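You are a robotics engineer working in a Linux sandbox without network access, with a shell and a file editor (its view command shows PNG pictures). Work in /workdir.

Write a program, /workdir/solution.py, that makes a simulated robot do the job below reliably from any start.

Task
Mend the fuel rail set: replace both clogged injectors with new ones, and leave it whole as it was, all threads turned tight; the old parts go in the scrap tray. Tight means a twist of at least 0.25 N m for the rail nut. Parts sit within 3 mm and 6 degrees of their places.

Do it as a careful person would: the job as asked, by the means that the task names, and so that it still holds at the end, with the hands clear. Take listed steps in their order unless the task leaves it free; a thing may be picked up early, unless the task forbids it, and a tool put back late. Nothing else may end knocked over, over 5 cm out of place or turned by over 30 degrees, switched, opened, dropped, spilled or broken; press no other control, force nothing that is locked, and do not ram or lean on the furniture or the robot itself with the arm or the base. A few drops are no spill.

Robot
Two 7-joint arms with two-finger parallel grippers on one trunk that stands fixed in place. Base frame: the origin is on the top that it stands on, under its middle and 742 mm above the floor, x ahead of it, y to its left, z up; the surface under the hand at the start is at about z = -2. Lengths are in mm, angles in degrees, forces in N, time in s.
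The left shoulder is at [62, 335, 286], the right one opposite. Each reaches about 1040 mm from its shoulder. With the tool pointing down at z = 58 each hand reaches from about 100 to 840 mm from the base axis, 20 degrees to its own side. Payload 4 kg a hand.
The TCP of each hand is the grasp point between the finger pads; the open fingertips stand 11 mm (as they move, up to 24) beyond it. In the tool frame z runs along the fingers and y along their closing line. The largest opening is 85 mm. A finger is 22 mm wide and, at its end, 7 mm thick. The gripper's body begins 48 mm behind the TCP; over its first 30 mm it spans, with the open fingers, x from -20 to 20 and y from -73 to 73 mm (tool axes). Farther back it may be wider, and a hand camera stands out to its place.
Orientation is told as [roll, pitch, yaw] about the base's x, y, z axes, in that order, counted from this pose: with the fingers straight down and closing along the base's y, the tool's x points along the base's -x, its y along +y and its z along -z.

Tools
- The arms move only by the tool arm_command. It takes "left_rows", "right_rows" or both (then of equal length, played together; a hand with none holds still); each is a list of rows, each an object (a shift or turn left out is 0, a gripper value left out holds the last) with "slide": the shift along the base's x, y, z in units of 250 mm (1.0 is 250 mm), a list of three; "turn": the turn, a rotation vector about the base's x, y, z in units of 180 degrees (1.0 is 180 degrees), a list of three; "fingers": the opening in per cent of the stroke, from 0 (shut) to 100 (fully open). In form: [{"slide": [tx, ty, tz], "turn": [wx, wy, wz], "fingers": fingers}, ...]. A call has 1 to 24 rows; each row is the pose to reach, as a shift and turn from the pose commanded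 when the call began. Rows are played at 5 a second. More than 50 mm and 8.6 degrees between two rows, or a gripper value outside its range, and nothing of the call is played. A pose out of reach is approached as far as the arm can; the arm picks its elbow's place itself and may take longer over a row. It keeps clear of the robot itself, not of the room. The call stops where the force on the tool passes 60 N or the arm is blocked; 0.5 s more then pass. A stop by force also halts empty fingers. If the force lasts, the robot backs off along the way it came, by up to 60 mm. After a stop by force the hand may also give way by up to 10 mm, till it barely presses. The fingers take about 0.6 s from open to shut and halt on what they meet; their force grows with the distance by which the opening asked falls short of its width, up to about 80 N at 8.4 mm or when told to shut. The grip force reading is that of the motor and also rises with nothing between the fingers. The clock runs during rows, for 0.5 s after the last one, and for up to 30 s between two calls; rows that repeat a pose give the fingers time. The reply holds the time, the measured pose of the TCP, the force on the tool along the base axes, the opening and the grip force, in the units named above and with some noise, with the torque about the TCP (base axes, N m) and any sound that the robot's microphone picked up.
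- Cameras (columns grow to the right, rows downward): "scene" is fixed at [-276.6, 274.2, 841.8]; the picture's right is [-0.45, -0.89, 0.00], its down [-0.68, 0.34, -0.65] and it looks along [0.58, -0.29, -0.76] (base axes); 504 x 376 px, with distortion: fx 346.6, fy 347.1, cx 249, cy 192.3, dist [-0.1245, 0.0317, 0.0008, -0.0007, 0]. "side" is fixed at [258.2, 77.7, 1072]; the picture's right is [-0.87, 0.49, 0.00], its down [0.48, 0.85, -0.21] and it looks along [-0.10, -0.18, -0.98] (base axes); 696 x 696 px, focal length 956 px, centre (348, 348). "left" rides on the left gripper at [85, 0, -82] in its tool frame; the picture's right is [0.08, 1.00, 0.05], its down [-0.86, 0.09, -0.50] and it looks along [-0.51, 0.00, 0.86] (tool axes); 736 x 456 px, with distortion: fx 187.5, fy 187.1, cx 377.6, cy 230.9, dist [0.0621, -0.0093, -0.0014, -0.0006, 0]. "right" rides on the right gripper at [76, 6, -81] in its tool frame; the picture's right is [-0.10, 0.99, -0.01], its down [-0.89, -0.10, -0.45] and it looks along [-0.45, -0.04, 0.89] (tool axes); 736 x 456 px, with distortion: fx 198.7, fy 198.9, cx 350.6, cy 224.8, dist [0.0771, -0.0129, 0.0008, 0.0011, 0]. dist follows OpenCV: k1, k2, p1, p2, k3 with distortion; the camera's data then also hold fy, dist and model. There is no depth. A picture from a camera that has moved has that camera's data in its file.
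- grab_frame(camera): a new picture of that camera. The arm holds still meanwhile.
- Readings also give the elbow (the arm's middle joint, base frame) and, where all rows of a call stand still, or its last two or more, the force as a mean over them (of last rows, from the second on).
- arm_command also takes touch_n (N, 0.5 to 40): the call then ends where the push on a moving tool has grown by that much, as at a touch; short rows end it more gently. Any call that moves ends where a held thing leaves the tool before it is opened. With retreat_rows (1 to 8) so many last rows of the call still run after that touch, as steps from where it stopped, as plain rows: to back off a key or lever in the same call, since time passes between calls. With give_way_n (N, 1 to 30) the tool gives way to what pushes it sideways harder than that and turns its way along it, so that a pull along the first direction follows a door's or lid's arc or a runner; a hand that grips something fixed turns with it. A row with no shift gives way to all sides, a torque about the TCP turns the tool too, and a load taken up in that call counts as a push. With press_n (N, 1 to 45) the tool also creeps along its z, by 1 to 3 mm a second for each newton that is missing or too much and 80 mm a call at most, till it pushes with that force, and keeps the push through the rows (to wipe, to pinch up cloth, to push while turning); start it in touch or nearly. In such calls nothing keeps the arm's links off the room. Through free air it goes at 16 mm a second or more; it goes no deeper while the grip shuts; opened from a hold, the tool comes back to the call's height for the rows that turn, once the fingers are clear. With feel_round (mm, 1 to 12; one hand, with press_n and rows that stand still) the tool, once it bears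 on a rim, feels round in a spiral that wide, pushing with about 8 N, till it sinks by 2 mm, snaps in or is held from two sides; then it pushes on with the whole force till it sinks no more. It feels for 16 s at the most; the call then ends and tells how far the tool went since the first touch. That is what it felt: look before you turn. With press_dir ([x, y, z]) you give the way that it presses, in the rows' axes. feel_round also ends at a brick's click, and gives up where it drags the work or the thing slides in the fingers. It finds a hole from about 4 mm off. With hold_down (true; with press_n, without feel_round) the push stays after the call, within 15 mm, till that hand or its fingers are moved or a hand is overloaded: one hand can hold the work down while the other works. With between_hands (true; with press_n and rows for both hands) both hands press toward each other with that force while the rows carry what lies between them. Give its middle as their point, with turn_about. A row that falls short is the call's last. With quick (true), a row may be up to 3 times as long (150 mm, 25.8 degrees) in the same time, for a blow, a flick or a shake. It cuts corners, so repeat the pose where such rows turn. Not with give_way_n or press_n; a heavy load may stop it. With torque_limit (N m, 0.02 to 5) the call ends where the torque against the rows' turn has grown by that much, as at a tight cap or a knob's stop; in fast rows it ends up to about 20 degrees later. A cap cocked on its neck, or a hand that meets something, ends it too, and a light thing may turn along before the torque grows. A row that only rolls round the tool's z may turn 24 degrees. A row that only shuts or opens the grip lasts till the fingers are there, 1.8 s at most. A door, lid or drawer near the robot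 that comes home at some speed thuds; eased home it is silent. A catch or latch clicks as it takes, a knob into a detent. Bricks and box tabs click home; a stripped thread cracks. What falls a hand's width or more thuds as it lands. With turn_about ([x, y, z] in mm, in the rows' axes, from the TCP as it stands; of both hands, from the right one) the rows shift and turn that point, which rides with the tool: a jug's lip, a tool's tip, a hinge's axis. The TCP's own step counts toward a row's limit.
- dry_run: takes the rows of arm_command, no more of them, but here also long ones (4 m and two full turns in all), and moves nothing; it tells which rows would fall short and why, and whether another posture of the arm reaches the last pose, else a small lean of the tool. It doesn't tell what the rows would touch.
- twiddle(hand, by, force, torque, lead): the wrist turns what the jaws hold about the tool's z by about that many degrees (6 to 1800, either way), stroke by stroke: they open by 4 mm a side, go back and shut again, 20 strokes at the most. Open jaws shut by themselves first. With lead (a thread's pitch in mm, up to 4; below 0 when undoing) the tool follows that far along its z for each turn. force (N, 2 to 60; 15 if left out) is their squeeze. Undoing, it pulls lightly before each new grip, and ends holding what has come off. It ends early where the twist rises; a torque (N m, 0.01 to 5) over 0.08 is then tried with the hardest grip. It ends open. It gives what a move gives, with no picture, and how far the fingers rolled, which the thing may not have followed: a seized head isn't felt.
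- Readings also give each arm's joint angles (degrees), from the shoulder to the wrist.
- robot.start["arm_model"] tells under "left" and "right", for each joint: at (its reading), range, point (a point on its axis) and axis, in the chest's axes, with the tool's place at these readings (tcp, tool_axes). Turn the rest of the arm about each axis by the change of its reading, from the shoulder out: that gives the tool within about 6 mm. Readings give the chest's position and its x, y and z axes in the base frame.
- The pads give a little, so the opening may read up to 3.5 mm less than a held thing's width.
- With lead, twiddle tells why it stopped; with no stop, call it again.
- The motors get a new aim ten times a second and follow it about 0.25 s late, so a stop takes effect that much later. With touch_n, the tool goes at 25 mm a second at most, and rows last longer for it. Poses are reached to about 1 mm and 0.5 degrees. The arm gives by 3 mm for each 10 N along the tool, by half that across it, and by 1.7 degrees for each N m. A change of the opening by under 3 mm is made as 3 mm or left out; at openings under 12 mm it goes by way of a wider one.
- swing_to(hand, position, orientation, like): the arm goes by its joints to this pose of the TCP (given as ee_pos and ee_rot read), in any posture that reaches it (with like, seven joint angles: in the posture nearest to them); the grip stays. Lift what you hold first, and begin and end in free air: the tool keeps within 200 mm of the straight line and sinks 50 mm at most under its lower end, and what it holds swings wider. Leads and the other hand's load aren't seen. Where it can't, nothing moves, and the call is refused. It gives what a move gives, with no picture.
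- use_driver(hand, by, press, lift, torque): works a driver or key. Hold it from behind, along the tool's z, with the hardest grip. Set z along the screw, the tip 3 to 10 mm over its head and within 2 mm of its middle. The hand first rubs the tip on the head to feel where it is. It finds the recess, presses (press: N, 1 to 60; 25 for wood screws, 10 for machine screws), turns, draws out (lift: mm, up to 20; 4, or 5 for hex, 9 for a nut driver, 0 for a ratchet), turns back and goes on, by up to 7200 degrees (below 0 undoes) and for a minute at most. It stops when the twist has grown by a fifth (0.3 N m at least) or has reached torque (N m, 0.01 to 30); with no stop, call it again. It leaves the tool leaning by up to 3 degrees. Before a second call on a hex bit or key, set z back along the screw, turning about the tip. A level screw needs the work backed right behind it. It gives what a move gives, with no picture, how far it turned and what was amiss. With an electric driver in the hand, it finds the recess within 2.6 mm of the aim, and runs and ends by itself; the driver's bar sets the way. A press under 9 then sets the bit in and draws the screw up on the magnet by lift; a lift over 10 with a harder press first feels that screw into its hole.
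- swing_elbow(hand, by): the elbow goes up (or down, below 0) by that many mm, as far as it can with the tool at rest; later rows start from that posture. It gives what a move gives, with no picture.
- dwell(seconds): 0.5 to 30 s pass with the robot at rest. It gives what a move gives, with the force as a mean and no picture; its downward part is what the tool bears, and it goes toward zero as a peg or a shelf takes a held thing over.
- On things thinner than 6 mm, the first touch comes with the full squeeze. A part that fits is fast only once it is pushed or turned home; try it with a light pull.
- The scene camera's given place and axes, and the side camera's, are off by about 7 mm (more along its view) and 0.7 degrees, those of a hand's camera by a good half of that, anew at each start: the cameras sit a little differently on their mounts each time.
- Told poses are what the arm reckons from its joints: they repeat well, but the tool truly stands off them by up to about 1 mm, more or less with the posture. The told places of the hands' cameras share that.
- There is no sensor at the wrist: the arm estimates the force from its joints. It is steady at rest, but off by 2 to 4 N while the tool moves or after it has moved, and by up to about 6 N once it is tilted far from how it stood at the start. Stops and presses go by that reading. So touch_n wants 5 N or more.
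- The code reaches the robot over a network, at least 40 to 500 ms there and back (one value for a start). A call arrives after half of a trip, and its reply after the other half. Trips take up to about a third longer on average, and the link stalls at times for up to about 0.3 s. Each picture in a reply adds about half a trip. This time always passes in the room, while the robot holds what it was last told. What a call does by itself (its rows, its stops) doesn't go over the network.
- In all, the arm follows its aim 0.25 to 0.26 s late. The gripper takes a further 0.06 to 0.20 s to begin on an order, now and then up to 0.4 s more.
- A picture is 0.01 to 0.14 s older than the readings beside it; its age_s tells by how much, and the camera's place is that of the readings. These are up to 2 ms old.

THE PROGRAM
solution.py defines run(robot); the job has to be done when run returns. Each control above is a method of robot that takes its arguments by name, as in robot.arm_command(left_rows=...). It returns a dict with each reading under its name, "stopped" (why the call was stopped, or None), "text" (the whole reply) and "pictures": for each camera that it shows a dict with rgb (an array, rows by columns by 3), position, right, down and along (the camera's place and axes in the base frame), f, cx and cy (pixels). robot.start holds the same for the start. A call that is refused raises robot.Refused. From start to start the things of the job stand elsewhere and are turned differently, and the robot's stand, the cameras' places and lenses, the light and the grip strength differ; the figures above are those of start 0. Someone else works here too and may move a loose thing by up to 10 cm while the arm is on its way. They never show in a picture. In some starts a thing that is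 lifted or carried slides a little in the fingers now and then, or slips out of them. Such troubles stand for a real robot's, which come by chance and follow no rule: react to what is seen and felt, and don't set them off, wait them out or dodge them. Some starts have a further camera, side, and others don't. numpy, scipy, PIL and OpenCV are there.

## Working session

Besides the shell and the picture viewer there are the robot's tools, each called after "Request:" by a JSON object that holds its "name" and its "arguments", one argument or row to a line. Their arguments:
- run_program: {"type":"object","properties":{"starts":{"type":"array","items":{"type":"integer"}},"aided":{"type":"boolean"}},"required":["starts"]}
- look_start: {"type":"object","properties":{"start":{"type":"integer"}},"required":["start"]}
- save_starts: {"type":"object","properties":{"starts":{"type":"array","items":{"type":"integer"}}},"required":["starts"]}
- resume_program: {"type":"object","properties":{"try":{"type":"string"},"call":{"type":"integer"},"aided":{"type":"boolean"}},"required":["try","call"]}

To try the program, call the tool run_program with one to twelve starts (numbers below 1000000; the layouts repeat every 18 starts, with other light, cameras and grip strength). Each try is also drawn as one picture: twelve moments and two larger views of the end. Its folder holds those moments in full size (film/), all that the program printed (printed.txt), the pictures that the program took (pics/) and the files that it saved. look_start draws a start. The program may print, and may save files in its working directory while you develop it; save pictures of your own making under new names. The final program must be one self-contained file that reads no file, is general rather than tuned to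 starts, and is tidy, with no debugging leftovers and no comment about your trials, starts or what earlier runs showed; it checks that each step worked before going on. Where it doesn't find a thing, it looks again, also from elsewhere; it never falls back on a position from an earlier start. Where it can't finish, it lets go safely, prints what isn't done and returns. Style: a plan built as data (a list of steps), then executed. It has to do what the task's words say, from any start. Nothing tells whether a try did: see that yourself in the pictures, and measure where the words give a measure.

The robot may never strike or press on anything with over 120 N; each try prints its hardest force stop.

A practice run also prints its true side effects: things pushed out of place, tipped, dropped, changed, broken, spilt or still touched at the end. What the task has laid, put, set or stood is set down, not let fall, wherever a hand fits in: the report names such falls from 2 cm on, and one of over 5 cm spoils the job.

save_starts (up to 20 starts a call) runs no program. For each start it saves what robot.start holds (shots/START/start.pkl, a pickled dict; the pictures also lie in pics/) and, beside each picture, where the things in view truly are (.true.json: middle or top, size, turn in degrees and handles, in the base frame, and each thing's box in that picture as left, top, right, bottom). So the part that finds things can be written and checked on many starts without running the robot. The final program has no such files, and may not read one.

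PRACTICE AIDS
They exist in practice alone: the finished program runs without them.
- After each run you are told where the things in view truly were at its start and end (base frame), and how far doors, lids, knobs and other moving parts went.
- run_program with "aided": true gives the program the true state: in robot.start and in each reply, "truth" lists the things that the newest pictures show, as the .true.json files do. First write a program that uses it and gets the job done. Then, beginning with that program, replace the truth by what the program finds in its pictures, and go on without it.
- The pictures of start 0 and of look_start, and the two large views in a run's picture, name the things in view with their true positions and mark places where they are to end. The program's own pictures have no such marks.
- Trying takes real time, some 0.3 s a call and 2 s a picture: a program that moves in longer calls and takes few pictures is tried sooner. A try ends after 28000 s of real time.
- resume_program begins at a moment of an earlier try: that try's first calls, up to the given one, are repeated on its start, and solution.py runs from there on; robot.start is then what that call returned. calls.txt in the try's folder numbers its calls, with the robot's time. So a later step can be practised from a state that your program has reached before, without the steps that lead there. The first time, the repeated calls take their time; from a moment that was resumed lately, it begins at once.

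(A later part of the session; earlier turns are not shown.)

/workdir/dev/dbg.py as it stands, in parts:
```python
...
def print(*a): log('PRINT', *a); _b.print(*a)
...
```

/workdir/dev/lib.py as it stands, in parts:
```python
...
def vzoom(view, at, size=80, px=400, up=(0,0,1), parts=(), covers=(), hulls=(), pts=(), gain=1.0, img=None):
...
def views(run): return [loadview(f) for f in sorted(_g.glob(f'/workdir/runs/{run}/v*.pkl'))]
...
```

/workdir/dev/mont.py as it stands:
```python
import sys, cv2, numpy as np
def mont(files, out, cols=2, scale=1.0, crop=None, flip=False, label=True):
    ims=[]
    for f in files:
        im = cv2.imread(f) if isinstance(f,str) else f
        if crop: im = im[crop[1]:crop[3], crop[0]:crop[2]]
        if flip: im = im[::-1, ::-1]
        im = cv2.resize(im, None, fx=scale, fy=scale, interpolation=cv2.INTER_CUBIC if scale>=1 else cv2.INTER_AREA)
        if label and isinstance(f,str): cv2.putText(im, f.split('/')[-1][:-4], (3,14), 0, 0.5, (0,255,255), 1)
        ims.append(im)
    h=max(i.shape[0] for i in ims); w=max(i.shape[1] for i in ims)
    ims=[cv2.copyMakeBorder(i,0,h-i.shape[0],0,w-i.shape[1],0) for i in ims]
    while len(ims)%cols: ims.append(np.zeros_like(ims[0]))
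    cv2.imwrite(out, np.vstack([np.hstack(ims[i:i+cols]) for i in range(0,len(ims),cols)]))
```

```bash
cd /workdir/dev && cat src/f_things.py
```

```text
# ---------------------------------------------------------------- the loose things

WORK_AREA = (-80, 760), (-680, 680)
FAINT_MATCH, GOOD_MATCH = 0.3, 0.55
FIXED = 1e-3

# How the tool may slant for a lying injector: about its closing line, across that, and at what cost.
SLANTS = [(pitch, lean, (pitch / 30) ** 2 + (lean / 8) ** 2) for pitch in range(-39, 40, 13) for lean in (0, -9, 9)]


@dataclass(eq=False)
class Grasp:
    """A way to take a thing. `laying` are the tool's axes for setting it down again, unless it then points down.

    Held by its "top" a thing can be mounted, by its "side" handed over; if the hold is "awkward", only set down.
    """
    tool: Pose
    width: float
    hold: str = "top"
    cost: float = 0.0
    laying: np.ndarray = None

    def sweep(self):
        """Points that the pads pass as they shut, and a little beyond: whatever is there gets gripped as well."""
        across = self.width / 2 + np.arange(-6, PLAY / 2 + 1, 2)
        return self.tool(box((-9, 0, 9), (*across, *-across), fingertip(self.width) - np.array([3, 15, 30])))


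def above_table(tool, width, table):
    """A tool pose, drawn back as far as the opened fingertips need to clear the table."""
    lowest = tool(box((-11, 11), (-width / 2 - 13, width / 2 + 13), (fingertip(width),)))[:, 2].min()
    return tool.backed(max(0, table + 1.5 - lowest) / max(-tool.axes[2, 2], 0.1))


@dataclass(eq=False)
class Thing:
    """A loose part with its pose as last seen or left. `home` is where `taker` took it off the set."""
    pose: Pose
    scale: float
    mounted: bool = True
    lost: bool = False
    missed: bool = False
    home: Pose = None
    taker: Hand = None

    slides, sure_outlines, leans = (FIXED, 3, FIXED, FIXED), 2, (0,)

    def parts(self, pose=None):
        return (pose or self.pose).place(self.shape, self.scale)

    def middle(self, pose=None):
        return (pose or self.pose)(self.middle_height * self.scale * Z)

    def centred(self, middle, axes):
        """The pose with these axes in which its middle is at a point."""
        return Pose(middle, axes).backed(self.middle_height * self.scale)

    def nudged(self, pose, change):
        """A pose shifted and turned about the thing's middle, in its own axes."""
        pose = Pose(self.middle(pose), pose.axes).nudged(change)
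        return self.centred(pose.at, pose.axes)

    def top_grasp(self, facing, pose=None, lean=0):
        """The grasp along the thing's own z, or leaning off it, with the camera toward this heading in its frame."""
        width = self.top_width * self.scale
        tips = from_above((self.tip_height * self.scale + abs(lean) / 12) * Z, facing).nudged((0, 0, 0, 0, lean, 0))
        tool = (pose or self.pose) @ tips.backed(fingertip(width))
        return Grasp(tool, width, cost=abs(lean) / 6, laying=tool.axes if lean else None)

    def grasps(self, table):
        """The ways to take it. At a lean, an arm can get at it from close by."""
        if self.pose.axes[2, 2] > 0.7:
            return [self.top_grasp(facing, lean=lean) for lean in self.leans for facing in self.facings]
        return self.lying_grasps(table)

    def homes(self):
        """The poses in which it may go back on the set."""
        return [self.home]

    def find(self, views, near, reach, table):
        """The pose round a place in which it matches the views best, and how well, from 0 to 1."""
        fits = [fit for fit in self.fits(views, near, reach, table) if -8 < self.middle(fit[0])[2] - table < 175]
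        return max(fits, key=lambda fit: fit[1], default=(self.pose, 0.0))

    def seen_at(self, pose):
        """Takes a sighting, unless it only confirms where a hand has left the thing, which is known more exactly."""
        if self.lost or norm(np.vstack(self.parts(pose)) - np.vstack(self.parts())).max() > self.sight_error:
            self.pose, self.lost = pose, False

    def fit_in_hand(self, views, grip):
        """Refines the thing's pose in a hand from views that are given in the tool frame."""
        pivot = upright((fingertip(self.top_width) - 4) * Z)
        spreads, count, offsets = (*self.slides, 0.3, FIXED), self.sure_outlines, (0,)
        if len(views) > 1:
            spreads, count, offsets = (2, 2, 5, self.slides[3], 0.3, 3), None, (0, -4, 4)

        def slid(x):
            return pivot.nudged((x[0], 0, x[1], x[5], x[2], 0)) @ pivot.inverse() @ grip @ upright(ORIGIN, x[3])

        fits = []
        for aside, sunk, tilt in itertools.product(offsets, (0, 3.5, 7), offsets):
            start = (aside, sunk, 0, 0, 0, 2 * tilt)
            x, shares = align(views, lambda x: self.outlines(slid(x + start).moved(x[4] * Y))[:count], spreads)
            fits.append((shares.mean() - norm(start) / 200, x + start))
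        return slid(max(fits, key=lambda fit: fit[0])[1])


def nut_outlines(pose, scale, face=1):
    return [(tint, [pose(edge * scale)], []) for tint, edge in NUT_EDGES[face]]


def dark_spots(view):
    """The pixels in the middle of small dark spots, the darkest first."""
    light = np.log(view.tint("light") + 10)
    depth = np.max([cv2.GaussianBlur(light, (0, 0), 2 * size) - cv2.GaussianBlur(light, (0, 0), size)
                    for size in (1, 1.8, 3.2, 5)], axis=0)
    peaks = (depth == cv2.dilate(depth, np.ones((9, 9)))) & (depth > 0.08) & (view.clear > 0)
    return np.argwhere(peaks)[np.argsort(-depth[peaks]), ::-1]


def knurling(views, places):
    """For each place with nothing green near, how many times more speckled all views are there than just beside it."""
    ratios, (disc, ring) = [], lathe(*((0, radius) for radius in (3, 6, 9, 18, 21, 24)), sides=12).reshape(2, 3, 12, 3)
    for view in views:
        speckle = np.sqrt(cv2.cornerMinEigenVal(np.log(view.tint("light") + 10), 3).clip(0))
        inner = sample(speckle * view.clear, view.project(places[:, None, None] + disc)).mean(1)
        around = view.project(places[:, None, None] + ring)
        outer = sample(np.where(view.empty, speckle, 1), around).max(1).min(1)
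        ratio = np.percentile(inner, 25, axis=1) / (outer + sample(view.mask("green"), around).max((1, 2)) + 0.004)
        ratios.append(ratio * sample(view.empty, view.project(places)))
    return np.min(ratios, axis=0)


class Nut(Thing):
    name, shape, facings = "nut", [NUT], dict.fromkeys(range(0, 360, 20), 0)
    middle_height, tip_height, top_width, sight_error = 7.5, 2.5, 24.6, 3.5
    twist = 0.0

    def homes(self):
        return [upright(self.home.at, yaw) for yaw in self.facings]

    def outlines(self, pose):
        return nut_outlines(pose, self.scale)

    def likeness(self, views, middles, axes):
        """For each place, how much the views show a nut there: a dark hole in an even face with a sharp rim."""
        total = np.zeros(len(middles))
        for view, (side, rings) in itertools.product(views, NUT_RINGS.items()):
            facing = unit(view.camera.at - middles) @ axes[:, 2] * side > 0.25
            pixels = view.project(middles[facing, None] + self.centred(ORIGIN, axes)(rings * self.scale))
            hole, face, inner, outer = np.split(np.log(sample(view.tint("light"), pixels) + 10), 4, axis=1)
            rim = np.minimum(abs(inner - outer), 0.5).mean(1)
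            depth = np.minimum(np.median(face, axis=1) - hole.mean(1), 0.6)
            total[facing] += (rim + depth - 2 * face.std(1)).clip(0) * (sample(view.clear, pixels) > 0.99).all(1)
        return total

    def lying_flat(self, views, middle):
        """Its pose round this middle. With its boss up, the rim lies lower than the hole, and the face is uneven."""
        def hole(x):
            return [("dark", [top + x + lathe((0, 4.1)) * self.scale], [])]

        def rim(x):
            return [("any", [top + lathe((-1.75 - x[0], 11.9)) * self.scale], [])]

        half = self.middle_height * self.scale * Z
        top = middle + half
        top = top + align(views, hole, (2, 2, 2), (4, 3, 2))[0]
        step = 1.75 + align(views, rim, (4,), (2.5, 2.5, 2.5))[0][0]
        fan = np.multiply.outer(np.linspace(6.5, 10, 8) * self.scale, [turn(Z * way) @ X for way in range(-50, 51, 10)])
        lights = [sample(view.tint("light"), view.project(upright(top, heading(view.camera.at - top))(fan)))
                  for view in views]
        unevenness = np.ptp(np.log(np.add(lights, 10)), axis=1).mean(1).min()
        return self.centred(top - half, DOWN if step + 15 * unevenness > 3.2 else np.eye(3))

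    def fit_on_edge(self, views, middle):
        """Its pose round this middle in which its bright side and its hole stand out most, and how well it matches."""
        def placed(middle, yaw, up=Z):
            return self.centred(middle, axes_from(turn(Z * yaw) @ X, up))

        middles, yaws = middle + box(range(-10, 11), range(-10, 11), (-2, 0, 2)), range(0, 360, 6)
        contrasts = np.array([self.likeness(views, middles, placed(ORIGIN, yaw).axes) for yaw in yaws]) / len(views)
        for view in views:
            light = np.log(view.tint("light") + 10)
            light += 0.3 * cv2.morphologyEx(light, cv2.MORPH_GRADIENT, np.ones((3, 3)))
            for row, yaw in zip(contrasts, yaws):
                on, off = (sample(light, view.project(middles[:, None] + points))
                           for points in placed(ORIGIN, yaw, view.camera.at - middle).place(NUT_SIDE, self.scale))
                row += (on.mean(1) - off.mean(1)) / (on.std(1) + off.std(1) + 0.1) / len(views)
        way, place = np.unravel_index(contrasts.argmax(), contrasts.shape)
        speckle = knurling(views, middles[place] + box((-4, 0, 4), (-4, 0, 4), (0,))).max()
        return placed(middles[place], yaws[way]), min(speckle / 5.5, 0.5 + contrasts.max() / 8)

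    def fit(self, views, pose):
        if abs(pose.axes[2, 2]) < 0.5:
            return self.fit_on_edge(views, self.middle(pose))
        face = 1 if pose.axes[2, 2] > 0 else -1
        x, shares = align(views, lambda x: nut_outlines(pose.moved(x), self.scale, face), (2, 2, 2), (4, 3, 2.5, 2.5))
        return pose.moved(x), shares.mean()

    def proven_fit(self, views, pose):
        """A fit as lying flat that counts as far as each view shows a nut's face there."""
        pose, match = self.fit(views, pose if self.mounted else self.lying_flat(views, self.middle(pose)))
        likeness = [self.likeness([view], self.middle(pose)[None], pose.axes) for view in views]
        return pose, match * np.clip(2 * np.array(likeness), 0, 1).mean()

    def fits(self, views, near, reach, table):
        """Fits close by, wherever a hole may be seen, and on its edge at the most speckled spot."""
        holes, half = [dark_spots(view)[:150] for view in views], self.middle_height * self.scale
        flat = np.vstack([view.hit(spots, table + height) - half * Z for view, spots in zip(views, holes) if len(spots)
                          for height in np.arange(9, 170, 2.5)] + [near])
        flat, guesses = flat[norm((flat - near)[:, :2]) <= reach], []
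        close_by = near + box(np.arange(-9, 10), np.arange(-9, 10), np.arange(-10, 11, 2))
        for middles, axes in ((close_by, np.eye(3)), (flat, np.eye(3)), (flat, DOWN)):
            likeness = self.likeness(views, middles, axes)
            for _ in range(2):
                middle = middles[likeness.argmax()]
                guesses += [self.centred(middle, axes)] * bool(likeness.max() > 0.2)
                likeness[norm(middles - middle) < 20] = 0
        spots = Chart.around((*near[:2], table + 12), reach + 1, 4).points.reshape(-1, 3)
        on_edge = self.fit_on_edge(views, spots[knurling(views, spots).argmax()])
        return [self.proven_fit(views, pose) for pose in guesses] + [on_edge]

    def grasps(self, table):
        """One that is not upright is rolled that way as it is set down; from a cramped place it is only taken out."""
        axis, width = self.pose.axes[:, 2], self.top_width * self.scale
        face = round(axis[2] * 0.75)
        grasps, roll = (super().grasps(table), 0) if face > 0 else ([], 72 if face else 48)
        ways = range(0, 360, 20) if face else [heading(axis)]
        leans = -24, -12, 0, 12, 24, 32, 40
        for way, (facing, least, most), lean in itertools.product(ways, ((0, -40, 32), (180, -32, 40)), leans):
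            ahead, across = turn(Z * way).T[:2]
            tool = from_above(self.middle() - ahead * lean / 6, way + facing).turned(across * lean)
            tool = above_table(tool.backed(fingertip(width) - 6), width, table)
            if roll and least + roll <= lean <= most:
                rolled = tool.turned(across * -roll)
                grasps.append(Grasp(tool, width, "awkward", max(lean, roll - lean) / 30, rolled.axes))
            grasps += [Grasp(tool @ upright((aside, 0, -3)), width, "awkward", 8 + abs(aside) / 7, tool.axes)
                       for aside in (-7, 0, 7)]
        return grasps


def rail_outlines(pose, scale, covers=()):
    valve = pose.place(RAIL_VALVE, scale)
    return [("blue", pose.place([RAIL_TUBE, *RAIL_EARS, *RAIL_CUPS], scale), [*valve, *covers]), ("any", valve, [])]


def blue_streak(views, height, shortest):
    """The middle and direction of the long blue patch at this height, and its length; None without one."""
    chart = Chart(*WORK_AREA, height, 2.5)
    blue = cv2.dilate(np.uint8(chart.votes(views, lambda view: view.mask("blue")) > 0.55), np.ones((7, 7)))
    for pose, (length, width) in map(rectangle, chart.patches(blue, 16 * shortest)):
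        if length > shortest and width < max(70, length / 4.5):
            return pose, length
    return None


class Rail(Thing):
    name, shape, facings = "rail", RAIL, {0: 0, 180: 0}
    middle_height, tip_height, top_width, sight_error = 22.0, 8.0, 22.0, 5.0

    @property
    def leans(self):
        return (0,) if self.mounted else (0, -18, 18)

    def outlines(self, pose):
        return rail_outlines(pose, self.scale)

    def overlap(self, views, pose):
        return overlap(views, *self.outlines(pose)[0])

    def fit(self, views, pose):
        """Where it comes out nearly level, on its cups or on its side, it is fitted as level."""
        def refined(pose, turns, *reaches):
            x, shares = align(views, lambda x: self.outlines(self.nudged(pose, x)), (8, 5, 5, *turns), *reaches)
            return self.nudged(pose, x), shares

        pose, shares = refined(pose, (10, 3, 3), (12, 8, 6, 4, 3, 2.5))
        upward = np.round(pose.axes[2] * 0.6)
        if upward.any() and abs(pose.axes[2, 0]) < 0.04 and angle_between(pose.axes[2], upward) < 12:
            level = self.centred(self.middle(pose), turn(np.degrees(np.cross(pose.axes @ upward, Z))) @ pose.axes)
            pose, shares = refined(level, FIXED + 2 * abs(upward))
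        return pose, 0.6 * self.overlap(views, pose) + shares @ (0.3, 0.1)

    def fits(self, views, near, reach, table):
        """Fits from where it was, and from the ends of the blue streak in each view and in all of them together."""
        way, sightings = self.pose.axes[:, 0], []
        for view, streak in ((view, blue_streak([view], near[2], 140)) for view in views):
            if streak:
                pose, length = streak
                way = pose.axes[:, 0] * np.copysign(1, pose.axes[:, 0] @ way)
                sightings.append([(view, pose.at + end * way * length / 2) for end in (-1, 1)])
        guesses = []
        for group in [[ends] for ends in sightings] + [sightings] * (len(sightings) > 1):
            first, last = map(crossing, zip(*group))
            along, spare = unit(last - first), norm(last - first) / 2 - 178 * self.scale
            axes = axes_from(along, Z)[:, (2, 0, 1)]
            guesses += [self.centred((first + last) / 2 + shift * along, axes @ turn(X * roll))
                        for roll in range(0, 360, 90) for shift in (-spare, 0, spare)]
        guesses.sort(key=lambda pose: -self.overlap(views, pose))
        likeliest = max((self.fit(views, pose) for pose in [self.pose] + guesses[:3]), key=lambda fit: fit[1])
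        rolled = [self.nudged(likeliest[0], (0, 0, 0, roll, 0, 0)) for roll in (90, 180, 270)]
        return [likeliest] + [self.fit(views, pose) for pose in rolled]

    def lying_grasps(self, table):
        """Across the tube, between two cups or over one, so that its middle stays free for the other hand."""
        down = self.pose.axes[:, 1] * np.copysign(1, -self.pose.axes[2, 1])
        places, grasps = ((36, 0, 0), (72, 13, 0.5)), []
        for (x, low, cost), end, facing, lean in itertools.product(places, (-1, 1), (-1, 1), self.leans):
            width = (31 - low) * self.scale
            spot = self.pose(np.array([end * x, 0, (31 + low) / 2]) * self.scale)
            tool = Pose(spot, axes_from(down, self.pose.axes[:, 0] * facing) @ turn(Y * lean))
            tool = above_table(tool.backed(fingertip(width) - 8), width, table)
            grasps.append(Grasp(tool, width, "side", cost + abs(lean) / 6, tool.axes if lean else None))
        return grasps


@dataclass(eq=False)
class Injector(Thing):
    tint: str = "green"
    scrapped: bool = False

    name, shape, facings = "injector", INJECTOR, {facing: (wrap(facing + 90) / 60) ** 2 for facing in range(0, 360, 15)}
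    middle_height, tip_height, top_width, sight_error = 39.0, 55.0, 12.8, 0.0
    slides, sure_outlines = (FIXED, 3, 5, 10), 1

    @property
    def leans(self):
        return (0, -9, 9) if self.mounted else (0,)

    def outlines(self, pose):
        body, ends = pose.place(INJECTOR_BODY, self.scale), pose.place(INJECTOR_ENDS, self.scale)
        return [(self.tint, body, ends + pose.place(INJECTOR_SOCKET, self.scale)), ("any", ends, body),
                ("line", pose.place(INJECTOR_RINGS, self.scale), body + ends)]

    def overlap(self, views, pose=None):
        return overlap(views, *self.outlines(pose or self.pose)[0])

    def fit(self, views, pose):
        """Where it comes out nearly upright, it is taken to stand."""
        x, shares = align(views, lambda x: self.outlines(self.nudged(pose, x)), (4, 4, 4, 5, 5, 20))
        pose = self.nudged(pose, x)
        if angle_between(pose.axes[:, 2], Z) < 5:
            pose = self.centred(self.middle(pose), turn(Z * heading(pose.axes[:, 0])))
        return pose, 0.6 * self.overlap(views, pose) + shares @ (0.2, 0.1, 0.1)

    def best_fits(self, views, guesses, count):
        """Fits from so many of the likeliest guesses that differ clearly."""
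        different = []
        for guess in sorted(guesses, key=lambda pose: -self.overlap(views, pose)):
            if len(different) < count and all(norm(guess.way_to(other)[1]) > 35 for other in different):
                different.append(guess)
        return [self.fit(views, guess) for guess in different]

    def rolled_fits(self, views, pose):
        return self.best_fits(views, [pose @ upright(ORIGIN, roll) for roll in range(0, 360, 15)], 2)

    def fits(self, views, near, reach, table):
        """Fits at the nearest patch of its colour, whichever way it lies or stands there."""
        chart, sightings = Chart.around(near, reach + 30, 1.5), []
        for view in views:
            patches = chart.patches(chart.votes([view], lambda view: view.mask(self.tint)) > 0.5, 150, 2500)
            middles = [patch.mean(0) for patch in patches if norm(patch.mean(0) - near) < reach]
            sightings += [(view, middle) for middle in sorted(middles, key=lambda middle: norm(middle - near))[:1]]
        if not sightings:
            return []
        middle, rests = crossing(sightings), [turn(Y * 90) @ turn(Z * roll) for roll in (10, 170, 270)] + [np.eye(3)]
        turned = [turn(Z * yaw) @ rest for yaw in range(0, 360, 15) for rest in rests]
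        fits = self.best_fits(views, [self.centred(middle + 2 * axes[:, 1], axes) for axes in turned], 4)
        likeliest = max(fits, key=lambda fit: fit[1])[0]
        return fits + [fit for end_for_end in (0, 180)
                       for fit in self.rolled_fits(views, self.nudged(likeliest, (0, 0, 0, 0, end_for_end, 0)))]

    def lying_grasps(self, table):
        """Across the nozzle end or, where that is cramped, elsewhere."""
        axis, grasps = self.pose.axes[:, 2], []
        across = unit(np.cross(axis, Z))
        down, levelling = np.cross(axis, across), tilted(self.pose.axes, 90) @ self.pose.axes.T
        holds = ("side", 12, 17.8, 0), ("side", 17.5, 19.8, 0.7), ("awkward", 62, 12.8, 0.5)
        for (hold, height, width, cost), (pitch, lean, extra), facing in itertools.product(holds, SLANTS, (-1, 1)):
            axes = turn(axis * lean) @ turn(across * pitch) @ axes_from(down, axis * facing)
            spot, width = self.pose((height + 0.12 * pitch) * self.scale * Z), width * self.scale
            tool = above_table(Pose(spot, axes).backed(fingertip(width) - 8), width, table)
            grasps.append(Grasp(tool, width, hold, cost + extra, levelling @ axes))
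        return grasps + self.endwise_grasps(table)

    def endwise_grasps(self, table):
        """From end to end, with both ends on the pads even if it lies aslant."""
        ends, grasps = self.pose(box((0,), (0,), (0.5, 64)) * self.scale), []
        for (pitch, lean, extra), facing, aside, depth in itertools.product(SLANTS, (-90, 90), (0, -6, 6), (8, 4)):
            tool = from_above(ends.mean(0), heading(ends[1] - ends[0]) + facing).nudged((0, 0, 0, lean, pitch, 0))
            _, length, slant = np.ptp(tool.local(ends), axis=0)
            width = length + slant / 7
            tool = above_table(tool @ upright((aside, 0, slant / 2 + depth - fingertip(width))), width, table)
            local = tool.local(ends)
            margin = min(11 - abs(local[:, 0]).max(), fingertip(width) - local[:, 2].max())
            if margin > 1:
                grasps.append(Grasp(tool, width, "awkward", extra + 4 / margin, tool.axes))
        return grasps
```

```bash
cd /workdir/dev && python3 pc.py 058_start180 0 400 | head -40; cat lib.py | head -40; cat t99.py; cat pc.py
```

```text
#8 22.2s 274_right [292, -239, 302]
#12 32.1s 275_left [403, 612, 460]
#16 42.3s 276_right [292, -239, 302]
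#22 53.2s 279_right [291, -238, 230]
#26 62.9s 282_right [311, -251, 215]
#30 73.1s 285_right [386, -327, 215]
#35 90.3s 289_right [368, -316, 302]
#38 94.9s 292_right [359, -473, 258]
#41 101.8s 299_left [294, -342, 167]
#82 199.2s 302_left [313, -231, 167]
#87 208.4s 309_right [328, -382, 230]
#97 226.5s 326_left [324, -250, 166]
#100 231.3s 329_left [305, -360, 167]
#103 238.2s 332_left [306, -333, 167]
#152 362.4s 335_left [197, -314, 211]
#158 372.5s 343_right [291, -393, 230]
#170 393.0s 360_left [345, -322, 168]
#176 405.9s 363_left [240, -360, 168]
#188 429.2s 371_right [355, -351, 230]
#194 436.7s 388_left [281, -367, 167]
#199 446.4s 392_left [338, -242, 166]
#211 466.8s 398_right [367, -313, 230]
#220 490.2s 418_right [354, -411, 215]
#225 496.9s 421_right [382, -307, 214]
#235 513.1s 424_right [357, -276, 230]
#236 513.4s 428_right [392, -344, 133]
#237 513.7s 438_right [330, -248, 229]
#240 516.5s 449_right [357, -276, 270]
import glob as _g
for _f in sorted(_g.glob('/workdir/dev/src/[a-y]*.py')): exec(compile(open(_f).read(),_f,'exec'))
np.set_printoptions(precision=2,suppress=True,linewidth=200)
from mont import mont
def vzoom(view, at, size=80, px=400, up=(0,0,1), parts=(), covers=(), hulls=(), pts=(), gain=1.0, img=None):
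    at=np.asarray(at,float); eye=view.camera.at; v=at-eye; D=norm(v); v=v/D
    r=unit(np.cross(v,up)); d=np.cross(v,r); g=(np.arange(px)-px/2+.5)/px*size
    uv=view.project(at+g[None,:,None]*r+g[:,None,None]*d).astype(np.float32)
    src=np.clip(view.rgb[...,::-1]*gain,0,255).astype(np.uint8) if img is None else img
    im=cv2.remap(src,uv[...,0],uv[...,1],cv2.INTER_CUBIC)
    def pp(P):
        c=(np.asarray(P,float)-eye)@np.array([r,d,v]).T; return c[:,:2]/np.maximum(c[:,2:],1)*D/size*px+px/2-.5
    if len(parts):
        w,n=outline(view,parts,covers)
        for p in pp(w@np.vstack(parts)): cv2.circle(im,tuple((p*16).astype(int)),12,(0,0,255),-1,cv2.LINE_AA,4)
    for h in hulls: cv2.polylines(im,[cv2.convexHull((pp(h)*16).astype(np.int32))],True,(0,255,255),1,cv2.LINE_AA,4)
    if len(pts):
        for p in pp(pts): cv2.circle(im,tuple((p*16).astype(int)),24,(255,0,255),-1,cv2.LINE_AA,4)
    return im
def fixed(p): return View(p,camera_of(p))
import pickle
def loadview(f, corr=None):
    d=pickle.load(open(f,'rb')); p=dict(d['pic']); p['rgb']=cv2.imdecode(p['rgb'],1)
    v=View(p,camera_of(p)@(corr or Pose(*d['corr']))); v.mount=Pose(*d['mount']); v.tool=camera_of(p)@v.mount.inverse(); v=v.without([v.tool(x) for x in gripper_parts(d['gap'])])
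    v.d=d; v.pic=p; v.tag=d['tag']; v.hand=d['hand']; v.gap=d['gap']; v.file=f
    return v
def views(run): return [loadview(f) for f in sorted(_g.glob(f'/workdir/runs/{run}/v*.pkl'))]
def rtruth(run): return pickle.load(open(f'/workdir/runs/{run}/truth.pkl','rb'))
def vortho(v,z=0,x=(-150,750),y=(-800,800),mm=3,img=None):
    P=np.stack(np.broadcast_arrays(np.arange(x[1],x[0],-mm)[:,None],np.arange(y[1],y[0],-mm)[None],z),-1).astype(float); uv=v.project(P).astype(np.float32)
    src=np.clip(v.rgb[...,::-1]*v.clear[...,None],0,255).astype(np.uint8) if img is None else img
    return cv2.remap(src,uv[...,0],uv[...,1],cv2.INTER_LINEAR)
def bgr(v): return np.clip(v.rgb[...,::-1],0,255).astype(np.uint8)
SURV=['015_start2']+['016_start%d'%i for i in (0,3,7,9,13,16)]

def armparts(v):
    out=[]
    for n in ('left','right'):
        h=Hand.__new__(Hand); h.name=n; h.side=1 if n=='left' else -1; h.shoulder=SHOULDER*(1,h.side,1); h.readings=v.d['readings']; h.held=None
        out+=h.parts() if n!=v.hand else h.arm_parts()
from res import *
def screens(S,points,eye): return [part for part, faces in zip(S.parts, S.faces) if ((faces @ (*eye, 1) < 0) & ((points @ faces[:, :3].T > -faces[:, 3]).mean(0) > 0.8)).any()]
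def prep(R,first_view):
    w,b,look=setup(R); a,inj=[b.seated[k] for k in b.clogged_seats]
    for k in range(4): b.seated[k].home=b.seated[k].pose
    for t in (a,inj,b.rail,*b.nuts): t.mounted=False
    inj.lost=True; inj.pose=upright((0,0,-500))
    v=look(first_view,a); b.tray,b.tray_half=find_tray([v],b.table); a.pose,m=a.find([v],b.tray.at+14*Z,70,b.table)
    print(R,'tray',b.tray.at,b.tray_half,'first',a.middle(),round(m,2),a.pose.axes[:,2]); return w,b,look,a,inj
if __name__=='__main__':
  print(sorted(os.listdir('/workdir/runs/055_start186/pics'))[38:52])
  for R,fv,prs in (('055_start180','247_left',[('273_right','277_right'),('280_right','284_right')]),('055_start186',sys.argv[1],[('259_right','263_right'),('267_right','270_right'),('273_right','276_right'),('287_right','290_right'),('293_right','296_right')])):
    w,b,look,a,inj=prep(R,fv)
    for pr in prs:
        vs=[look(n,inj) for n in pr]; va=[look(n,a) for n in pr]
        p,m=a.find(va,a.middle(),40,b.table); print(' ',pr,'first now',a.middle(p),round(m,2),p.axes[:,2],'overlap at old pose',round(a.overlap(va),2))
        near_=np.array([255,-275,12.]) if '180' in R else np.array([367,-250,10.])
        p,m=inj.find(vs,near_,40,b.table); S=Solid(w.surroundings(inj)); vm=[v.without(screens(S,np.vstack(inj.parts(p)),v.camera.at)) for v in vs]; p2,m2=inj.fit(vm,p)
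        print('     second',inj.middle(p),round(m,2),p.axes[:,2],'masked',inj.middle(p2),round(m2,2),p2.axes[:,2],'sight',[[round(S.clearance(np.linspace(inj.middle(p)+h*Z,v.camera.at,n)),1) for h,n in ((12,30),(12,120),(0,120))] for v in vs])
import json,glob,sys,cv2,numpy as np
from mont import mont
R,a,b=sys.argv[1],int(sys.argv[2]),int(sys.argv[3])
L=open(f'/workdir/runs/{R}/calls.txt').read().split('\n')
g=[l.split()[:2] for l in L if 'grab_frame' in l]
P=sorted((p for p in glob.glob(f'/workdir/runs/{R}/pics/*.json') if not p.split('/')[-1].startswith('000')),key=lambda p:int(p.split('/')[-1].split('_')[0]))
ims=[]
for (n,t),p in zip(g,P):
    if a<=int(n)<=b:
        j=json.load(open(p)); s='#%s %ss %s %s'%(n,t,p.split('/')[-1][:-5],[round(x) for x in j['position']]); print(s)
        im=cv2.resize(cv2.imread(p[:-4]+'png'),None,fx=.65,fy=.65,interpolation=cv2.INTER_AREA); cv2.putText(im,s,(3,13),0,.45,(0,255,255)); ims.append(im)
if len(sys.argv)>4: mont(ims[:12],'/workdir/v/a.jpg',3)
```

```bash
cd /workdir/dev && cat src/g_bench.py | sed -n 1,270p
```

```text
# ---------------------------------------------------------------- the bench

def find_set(views):
    """The manifold's frame and the scale of the set, from the mounted rail; None if it isn't seen."""
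    rough = blue_streak(views, RAIL_HEIGHT + 20, 250)
    if rough is None:
        return None
    pose = rough[0] if rough[0].axes[0, 1] > 0 else rough[0].turned(Z * 180)

    def rail(x):
        return pose.nudged((*x[:3], 0, 0, x[3])) @ upright(-22 * x[4] * Z)

    def shape(x):
        nuts = [rail(x)(np.array([stud, 0, 32]) * x[4]) for stud in STUDS]
        return rail_outlines(rail(x), x[4], [nut + NUT * x[4] for nut in nuts])[:1] + [
            outline for nut in nuts for outline in nut_outlines(upright(nut), x[4])]

    fits = []
    for start in ((0, 0, 0, 0, scale) for scale in (0.92, 0.97, 1.02, 1.07)):
        x, shares = align(views, lambda x: shape(x + start), (8, 5, 8, 2, 0.04))
        fits.append((shares[0] + shares[1:].mean(), x + start))
    x = max(fits, key=lambda fit: fit[0])[1]
    return rail(x) @ upright(-RAIL_HEIGHT * x[4] * Z), x[4]


def find_tray(views, table):
    """The square scrap tray's pose and half its side; None if it isn't seen."""
    chart, rim = (Chart(*WORK_AREA, table + height, 2.5) for height in (0, TRAY_HEIGHT))
    red = np.minimum(*(level.votes(views, lambda view: view.mask("red")) for level in (chart, rim)))
    for pose, (length, width) in map(rectangle, chart.patches(red > 0.55, 6000, 40000)):
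        if length < 1.5 * width:
            def tray(x):
                return pose.nudged((x[0], x[1], 0, 0, 0, x[2])), (length + width) / 4 + x[3]

            def shape(x):
                placed, half = tray(x)
                return [("red", [placed(box((-half, half), (-half, half), (0, TRAY_HEIGHT)))], [])]

            return tray(align(views, shape, (8, 8, 5, 8), (8, 6, 4, 3, 3))[0])
    return None


def find_holder(views, frame, scale):
    """The parts of the spares holder, a black plate with two pale sockets beside the manifold, if it is seen."""
    places = frame(box(np.r_[-360:-190:3, 190:360:3], np.arange(-90, 90, 3), (0,)))
    plate = np.vstack([box((-19, 19), np.linspace(-54, 54, 6), (4,)), box((-8, 8), (-54, 54), (4,))])
    sockets = np.vstack([lathe((21, 10.5), sides=6) + (0, y, 0) for y in (-32, 32)])
    around = np.vstack([box((-29, 29), np.linspace(-54, 54, 4), (0,)), box((-12, 12), (-64, 64), (0,))])
    pale, dark = (offsets * scale @ frame.axes.T for offsets in (np.vstack([sockets, around]), plate))
    contrasts = contrast(views, places, pale, dark)
    if contrasts.max() < 0.35:
        return []

    def holder(x):
        return Pose(places[contrasts.argmax()] + (*x, 0), frame.axes).place(HOLDER, scale)

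    def shape(x):
        plate, *sockets = holder(x)
        return [("dark", [plate], sockets), ("light", sockets, [])]

    return holder(align(views, shape, (3, 3), (3, 2.5, 2))[0])


def find_leaflet(views, frame):
    """The space that the leaflet takes up behind the manifold, from print that two views both show.

    If too little of it is matched, that is all the space in which it may stand.
    """
    sheet = frame @ Pose(180 * Y, turn(X * (90 - LEAFLET_LEAN)))
    grid = sheet(Chart((-450, 450), (0, 340), 0, 1.0).points)
    sift, features, points = cv2.SIFT_create(contrastThreshold=0.02), [], []
    for view in views:
        pixels = view.project(grid)
        clear = cv2.erode(np.uint8(sample(view.clear, pixels) > 0.99), np.ones((9, 9)))
        spots, descriptors = sift.detectAndCompute(np.uint8(sample(view.tint("light"), pixels).clip(0, 255)), clear)
        if len(spots) > 2:
            rays = unit([grid[round(spot.pt[1]), round(spot.pt[0])] - view.camera.at for spot in spots])
            features.append((view.camera.at, rays, descriptors))
    for (eye, rays, descriptors), (other_eye, other_rays, others) in itertools.combinations(features, 2):
        for best, second in cv2.BFMatcher().knnMatch(descriptors, others, k=2):
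            a, b = rays[best.queryIdx], other_rays[best.trainIdx]
            if best.distance < 0.8 * second.distance and angle_between(a, b) > 8:
                ways = np.column_stack([a, -b, unit(np.cross(a, b))])
                along, other_along, miss = np.linalg.solve(ways, other_eye - eye)
                if abs(miss) < 6 and min(along, other_along) > 0:
                    points.append(eye + along * a)
    points = np.array([point for point in points if 15 < frame.local(point)[2] < 320]).reshape(-1, 3)
    best = np.zeros((0, 3))
    for yaw, foot in itertools.product(range(-24, 25), range(100, 320, 3)):
        stand = frame @ upright(foot * Y, yaw)
        local = stand.local(points)
        on_sheet = local[abs(local[:, 1] - local[:, 2] * np.tan(np.radians(LEAFLET_LEAN))) < 6]
        if len(on_sheet) > len(best):
            best, pose = on_sheet, stand
    if len(best) < 25:
        return (frame @ upright(125 * Y))(LEAFLET * (400, 1, 1))
    left, right = np.percentile(best[:, 0], (0.5, 99.5))
    half = max((right - left) / 2 + 35, LEAFLET_WIDTH - (right - left) / 2)
    return (pose @ upright((left + right) / 2 * X))(LEAFLET * (half, 1, 1))


def plain_table(views, chart):
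    """Which points of a chart the views show as bare table: even, and of the colour that most of it has."""
    def plain(view):
        logs = np.log(cv2.GaussianBlur(view.rgb, (0, 0), 1.5) + 10)
        hues = logs - logs.mean(2, keepdims=True)
        pixels = view.project(chart.points[view.shows(chart.points)]).astype(int)
        usual = np.median(hues[pixels[:, 1], pixels[:, 0]], axis=0) if len(pixels) else ORIGIN
        even = cv2.morphologyEx(logs.mean(2), cv2.MORPH_GRADIENT, np.ones((5, 5))) < 0.15
        return (even & (norm(hues - usual) < 0.08)) & view.clear

    return chart.votes(views, plain) > 0.6


def green_places(views, table):
    """Places on the table where the views agree that something green lies or stands, the likeliest first."""
    places = []
    for height in (10, 38):
        chart = Chart(*WORK_AREA, table + height, 2.5)
        votes = chart.votes(views, lambda view: view.mask("green"))
        for level in (0.3, 0.6):
            places += [(len(patch) * level, patch.mean(0)) for patch in chart.patches(votes > level, 100, 2500)]
    chosen = []
    for _, place in sorted(places, key=lambda place: -place[0]):
        if all(norm((place - other)[:2]) > 28 for other in chosen):
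            chosen.append(place)
    return chosen


def find_spares(views, table, scale):
    """The loose new injectors, the likeliest first."""
    spares = []
    for place in green_places(views, table)[:5]:
        patch = place + box((-8, 0, 8), (-8, 0, 8), (0,))
        showing = [view for view in views if sample(view.mask("green"), view.project(patch)).mean() > 0.15]
        spare = Injector(upright(place), scale, mounted=False)
        spare.pose, match = spare.find(showing, place, 30, table)
        if match > FAINT_MATCH and all(norm(spare.middle() - other.middle()) > 18 for other in spares):
            spares.append(spare)
    return spares


class Bench:
    """What is known about the table and the things on it."""

    def __init__(self, views):
        found = find_set(views)
        if found is None:
            raise Trouble("the fuel rail is not in view")
        self.frame, self.scale = found
        self.rail = Rail(self.spot(0, RAIL_HEIGHT), self.scale)
        self.nuts = [Nut(self.spot(x, NUT_HEIGHT), self.scale) for x in STUDS]
        self.studs = [nut.pose.at for nut in self.nuts]
        self.seated = [Injector(self.spot(x, SEAT_HEIGHT), self.scale) for x in SEATS]
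        self.leaflet = find_leaflet(views, self.frame)
        views = [view.without([self.leaflet] + self.rail.parts()) for view in views]
        self.clogged_seats = self.find_clogged(views)
        for seat in self.clogged_seats:
            self.seated[seat].tint = "brown"
        views = [view.without(part for injector in self.seated for part in injector.parts()) for view in views]
        self.tray, self.tray_half = find_tray(views, self.table) or (None, None)
        self.spares = find_spares(views, self.table, self.scale)[:2]
        if self.tray is None or len(self.spares) < 2:
            raise Trouble("the scrap tray or a new injector is not in view")
        views = [view.without(self.frame.place(MANIFOLD, self.scale)) for view in views]
        self.holder = find_holder(views, self.frame, self.scale)
        self.chart = Chart((60, 700), (-620, 620), self.table, 5)
        near_set = (abs(self.frame.local(self.chart.points)[..., :2]) < (550, 380)).all(2)
        self.bare = plain_table(views, self.chart) & near_set
        self.things = [self.rail, *self.nuts, *self.seated, *self.spares]

    def find_clogged(self, views):
        """The two seats whose injectors are not green."""
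        greens = np.array([injector.overlap(views) for injector in self.seated])
        order = np.argsort(greens)
        if greens[order[2]] < 0.15 + greens[order[1]]:
            raise Trouble("the clogged injectors cannot be told from the good ones")
        return sorted(order[:2])

    @property
    def table(self):
        return self.frame.at[2]

    def spot(self, x, height):
        return self.frame @ upright(np.array([x, 0, height]) * self.scale)

    def fit_to_ear(self, views, number):
        """Takes the set's height from close views of the rail's ear under a nut, and the stud's place from the nut."""
        covers = [part for nut in self.nuts for part in nut.parts()]

        def shape(x):
            return rail_outlines(self.rail.pose.nudged((0, x[0], x[1], 0, 0, x[2])), self.scale, covers)[:1]

        rise = align(views, shape, (2, 3, 0.5))[0][1] * Z
        self.frame, self.rail.pose = self.frame.moved(rise), self.rail.pose.moved(rise)
        self.studs[number] = np.array([*self.nuts[number].pose.at[:2], self.spot(0, NUT_HEIGHT).at[2]])

    def fit_to_studs(self):
        """Takes the manifold's frame from where the studs were seen to come through the rail's ears."""
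        first, second = self.studs
        self.scale = norm(second - first) / (STUDS[1] - STUDS[0])
        self.frame = upright((first + second) / 2 - NUT_HEIGHT * self.scale * Z, heading(second - first))
        self.rail.pose = self.spot(0, RAIL_HEIGHT)
        for injector, x in zip(self.seated, SEATS):
            injector.pose = injector.home = self.spot(x, SEAT_HEIGHT)
        for thing in self.things:
            thing.scale = self.scale

    def trim_leaflet(self, thing):
        """Narrows the space allowed for the leaflet, if a thing is seen to lie within its margin."""
        left, right = self.leaflet[[0, 2]]
        stand = upright((left + right) / 2, heading(right - left))
        corners, (x, y, z) = stand.local(self.leaflet), stand.local(np.vstack(thing.parts())).T
        edge = min(x[y > z + 20], key=abs, default=0)
        if 0 < norm(right - left) / 2 - abs(edge) < 50:
            corners[corners[:, 0] * edge > 0, 0] = edge
            self.leaflet = stand(corners)

    def move_tray(self, pose, half):
        """Notes where the tray stands now. What was laid in it has gone along."""
        pose = pose.turned(Z * 90 * round(pose.way_to(self.tray)[1][2] / 90))
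        for injector in self.seated:
            if injector.scrapped:
                injector.pose = pose @ self.tray.inverse() @ injector.pose
        self.tray, self.tray_half = pose, half

    def tray_parts(self):
        wall = box((self.tray_half - 6, self.tray_half), (-self.tray_half, self.tray_half), (0, TRAY_HEIGHT + 1))
        return [self.tray.turned(Z * way)(wall) for way in range(0, 360, 90)]

    def is_in_tray(self, thing, slack=-8):
        return abs(self.tray.local(thing.middle())[:2]).max() < self.tray_half + slack

    def parts(self, leave_out):
        """All that stands on the table."""
        things = [thing for thing in self.things if thing not in leave_out and not thing.lost]
        return (self.frame.place(MANIFOLD, self.scale) + [self.leaflet, self.frame(HIDDEN_SPACE)] + self.tray_parts()
                + self.holder + [part for thing in things for part in thing.parts()])

    def lookalikes(self, thing):
        """The parts that could be taken for a thing."""
        others = [other for other in self.things if other.name == thing.name and other is not thing and not other.lost]
        leaflet_pictures = (3 * self.leaflet + self.leaflet.mean(0)) / 4
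        fixtures = self.holder[1:] + [leaflet_pictures] if thing in self.nuts else STAND_PARTS
        return [part for other in others for part in other.parts()] + fixtures

    def free_room(self, leave_out):
        """A function that tells how far points are from anything that is not bare table."""
        def cells(points):
            return ((points - self.chart.points[0, 0]) / self.chart.step)[..., 1::-1]

        free = np.pad(np.uint8(self.bare)[1:-1, 1:-1], 1)
        for part in self.parts(leave_out) + STAND_PARTS:
            paint(free, cells(part), 0)
        room = cv2.distanceTransform(free, cv2.DIST_L2, 5) * self.chart.step
        return lambda points: sample(room, cells(points))

    def hazard(self, points):
        """How hard it is to fetch what falls at these points: most among the runners and behind them."""
        x, y, height = self.frame.local(points).T
        from_runners = np.hypot((abs(x) - 130).clip(0), (20 - y).clip(0))
        cramped = np.exp(-self.free_room(self.things)(points) / 25)
        return (0.2 + 0.4 * cramped + np.exp(-from_runners / 50)) * (1 + height / 300)
```

```bash
cd /workdir/dev && cat > t102.py <<'E'
from lib import *
V=views('058_start180')
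ims=[]
for k in (6,7,9,10,11,12,14,15,17,18):
    v=V[k-1]; im=vzoom(v,(256,-272,14),120,300,up=(1,0,0)); cv2.putText(im,'v%d'%k,(3,14),0,.5,(0,255,255)); ims.append(im)
mont(ims,'/workdir/v/a.jpg',5)
print(V[8].d.keys())
E
python3 t102.py
```

```text
dict_keys(['pic', 'hand', 'gap', 'mount', 'corr', 'who', 'tag', 'truth', 'call', 'held', 'bench', 'lost', 'readings'])
```

View /workdir/v/a.jpg

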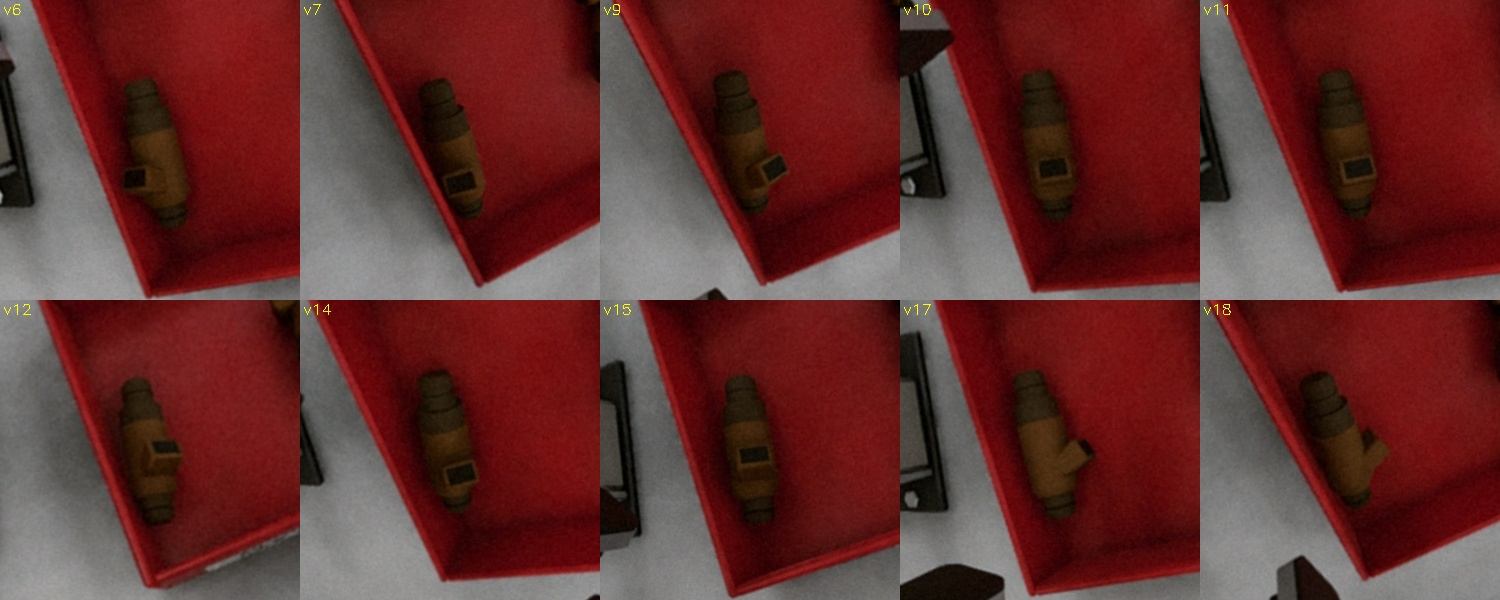

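```bash
cd /workdir/dev && cat > t103.py <<'E'
from lib import *
V=views('058_start180')
print(V[8].d['bench'])
B=V[8].d['bench']
E
python3 t103.py; cat dbg.py | head -80
```

```text
((array([235. , -24. ,  -2.3]), array([[ 0.17,  0.99,  0.  ],
       [-0.99,  0.17,  0.  ],
       [ 0.  ,  0.  ,  1.  ]])), np.float64(0.9536296711783052), [('rail', (array([ 470. , -400. ,   -2.3]), array([[-0.77,  0.64,  0.  ],
       [-0.64, -0.77,  0.  ],
       [ 0.  ,  0.  ,  1.  ]]))), ('nut', (array([420. , 474. ,  -2.3]), array([[1., 0., 0.],
       [0., 1., 0.],
       [0., 0., 1.]]))), ('nut', (array([ 469. , -275. ,   -2.3]), array([[1., 0., 0.],
       [0., 1., 0.],
       [0., 0., 1.]]))), ('injector', (array([217.82,  76.29,  41.39]), array([[ 0.17,  0.99,  0.  ],
       [-0.99,  0.17,  0.  ],
       [ 0.  ,  0.  ,  1.  ]]))), ('injector', (array([229.48,   8.63,  41.39]), array([[ 0.17,  0.99,  0.  ],
       [-0.99,  0.17,  0.  ],
       [ 0.  ,  0.  ,  1.  ]]))), ('injector', (array([ 279.  , -345.02,   12.43]), array([[-0.01, -0.  ,  1.  ],
       [ 0.12, -0.99, -0.  ],
       [ 0.99,  0.12,  0.01]]))), ('injector', (array([ 294.93, -285.55,   11.82]), array([[-0.26,  0.05, -0.96],
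       [ 0.94, -0.2 , -0.26],
       [-0.21, -0.98,  0.  ]]))), ('injector', (array([244.55, 149.5 ,   5.95]), array([[ 0.04, -0.25,  0.97],
       [ 0.32, -0.91, -0.25],
       [ 0.95,  0.32,  0.05]]))), ('injector', (array([ 62.47, 196.02,  10.56]), array([[-0.1 ,  0.22, -0.97],
       [-0.13,  0.96,  0.23],
       [ 0.99,  0.15, -0.07]])))])

# ---- dev instrumentation
import builtins as _b, pickle as _p, time as _t, sys as _s
np.set_printoptions(precision=2, suppress=True, linewidth=220)
_log = open('log.txt', 'w'); _S = dict(t=0, n=0, calls=0, truth=None)
def log(*a): _b.print('%6.1f #%d' % (_S['t'], _S['calls']), *a, file=_log, flush=True)
def print(*a): log('PRINT', *a); _b.print(*a)
def _who(k=2):
    f = _s._getframe(k); names = []
    while f and len(names) < 3:
        if not f.f_code.co_name.startswith(('_', '<')) and f.f_code.co_name not in ('command',): names.append(f.f_code.co_name)
        f = f.f_back
    return '<'.join(names)
def _rd(r): return {k: x for k, x in r.items() if k.startswith(('left_', 'right_'))}
class _Spy:
    def __init__(s, r): s.r = r; s.start = r.start; s.Refused = r.Refused; _S['truth'] = r.start.get('truth'); [p.update(readings=_rd(r.start)) for p in r.start['pictures'].values()]
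    def __getattr__(s, n):
        def _f(**k):
            r = getattr(s.r, n)(**k); _S['calls'] += 1; _S['t'] = r.get('t', _S['t'])
            if n == 'grab_frame':
                _S['truth'] = r.get('truth'); r['pictures'][k['camera']]['readings'] = _rd(_S['w'].hands[0].readings); return r
            if n == 'dry_run':
                if 'every row' not in r['text']: log('   dry', _who(), r['text'][:200].replace('\n', ' | '))
                return r
            for h in ('left', 'right'):
                if h + '_rows' in k or k.get('hand') == h:
                    extra = [l[:110] for l in r['text'].split('\n') if not l.startswith(('left_', 'right_', 'chest', 't:', 'left joints', 'right joints'))]
                    log('  ', h[0].upper(), _who(), np.array(r[h + '_ee_pos']), np.array(r[h + '_ee_rot']), 'g', r[h + '_finger_gap'], 'F', np.round(r[h + '_contact_force']).astype(int), 'T', r[h + '_wrist_torque'][2], 'q', np.round(r[h + '_joint angles']).astype(int), *extra)
            return r
        return _f
_view = Hand.look
def _pp(P): return P and (P.at, P.axes)
def _saving_view(self, picture=None):
    picture = picture or self.robot.grab_frame(camera=self.name)['pictures'][self.name]
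    v = _view(self, picture); _S['n'] += 1; w = _S.get('w')
    d = dict(picture); d['rgb'] = cv2.imencode('.png', np.asarray(picture['rgb']))[1]
    _p.dump(dict(pic=d, hand=self.name, gap=self.gap, mount=_pp(self.mount), corr=_pp(self.correction), who=_who(), tag=_S.get('tag'), truth=_S['truth'], call=_S['calls'],
                 held={h.name: (h.held.name, _pp(h.grip)) for h in (w.hands if w else []) if h.held}, bench=w and w.bench and (_pp(w.bench.frame), w.bench.scale, [(t.name, _pp(t.pose)) for t in w.bench.things]), lost=w and w.bench and [t.lost for t in w.bench.things],
                 readings=picture['readings']), open('v%03d.pkl' % _S['n'], 'wb'))
    log('   view', _S['n'], self.name, _who())
    return v
def look(self, picture=None): return _saving_view(self, picture)
Hand.look = look
def _cmp(thing, pose):
    if pose is None: return 'NONE'
    kind = thing.name.split()[-1]
    c = pose(np.array({'nut': (0, 0, 7.5), 'rail': (0, 0, 23), 'injector': (0, -5, 32)}[kind]) * thing.scale)
    T = [t for t in _S['truth'] or [] if t['name'].endswith(kind)]
    out = '%s yaw %.1f tilt %.1f' % (c.round(1), heading(pose.axes[:, 0]), angle_between(pose.axes[:, 2], Z))
    if T: t = min(T, key=lambda t: norm(c - t['centre'])); out += ' | err %s yaw %s tilt %s' % ((c - t['centre']).round(1), t['yaw'], t['tilt'])
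    return out
def _watch(cls, name):
    f = getattr(cls, name)
    def _g(self, *a, **k):
        t = _t.process_time(); _S['deep'] = _S.get('deep', 0) + 1
        try: r = f(self, *a, **k)
        finally: _S['deep'] -= 1
        if _S['deep']: return r
        if name == 'fit_in_hand':
            h = _s._getframe(1).f_locals.get('taker') or _s._getframe(1).f_locals.get('self')
            log('SEE', self.name, name, _cmp(self, h.pose @ r), 'grip', r.at.round(1), 'chg', *[x.round(1) for x in a[1].way_to(r)], 'cpu %.1f' % (_t.process_time() - t))
        else: log('SEE', self.name, name, 'match %.2f' % r[1], _cmp(self, r[0]), 'cpu %.1f' % (_t.process_time() - t))
        return r
    setattr(cls, name, _g)
for _c in Thing.__subclasses__(): _watch(_c, 'find'); _watch(_c, 'fit'); _watch(_c, 'fit_in_hand')
def _step(title, f):
    def _g(w, *a):
        _S['w'] = w; _S['tag'] = title; log('STEP', title); return f(w, *a)
    return _g
_las = look_at_seat
def look_at_seat(w, inj):
    _las(w, inj); log('SEE seat', _cmp(inj, inj.pose), 'home yaw %.1f' % heading(inj.home.axes[:, 0]))
_tm = Hand.twist_met
def twist_met(h, a):
    t = _tm(h, a); log('TWIST', a, '%.2f' % t); return t
Hand.twist_met = twist_met
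_run = run
def run(robot):
    PLAN[:] = [(t, _step(t, f), *a) for t, f, *a in PLAN]
    try: _run(_Spy(robot))
```

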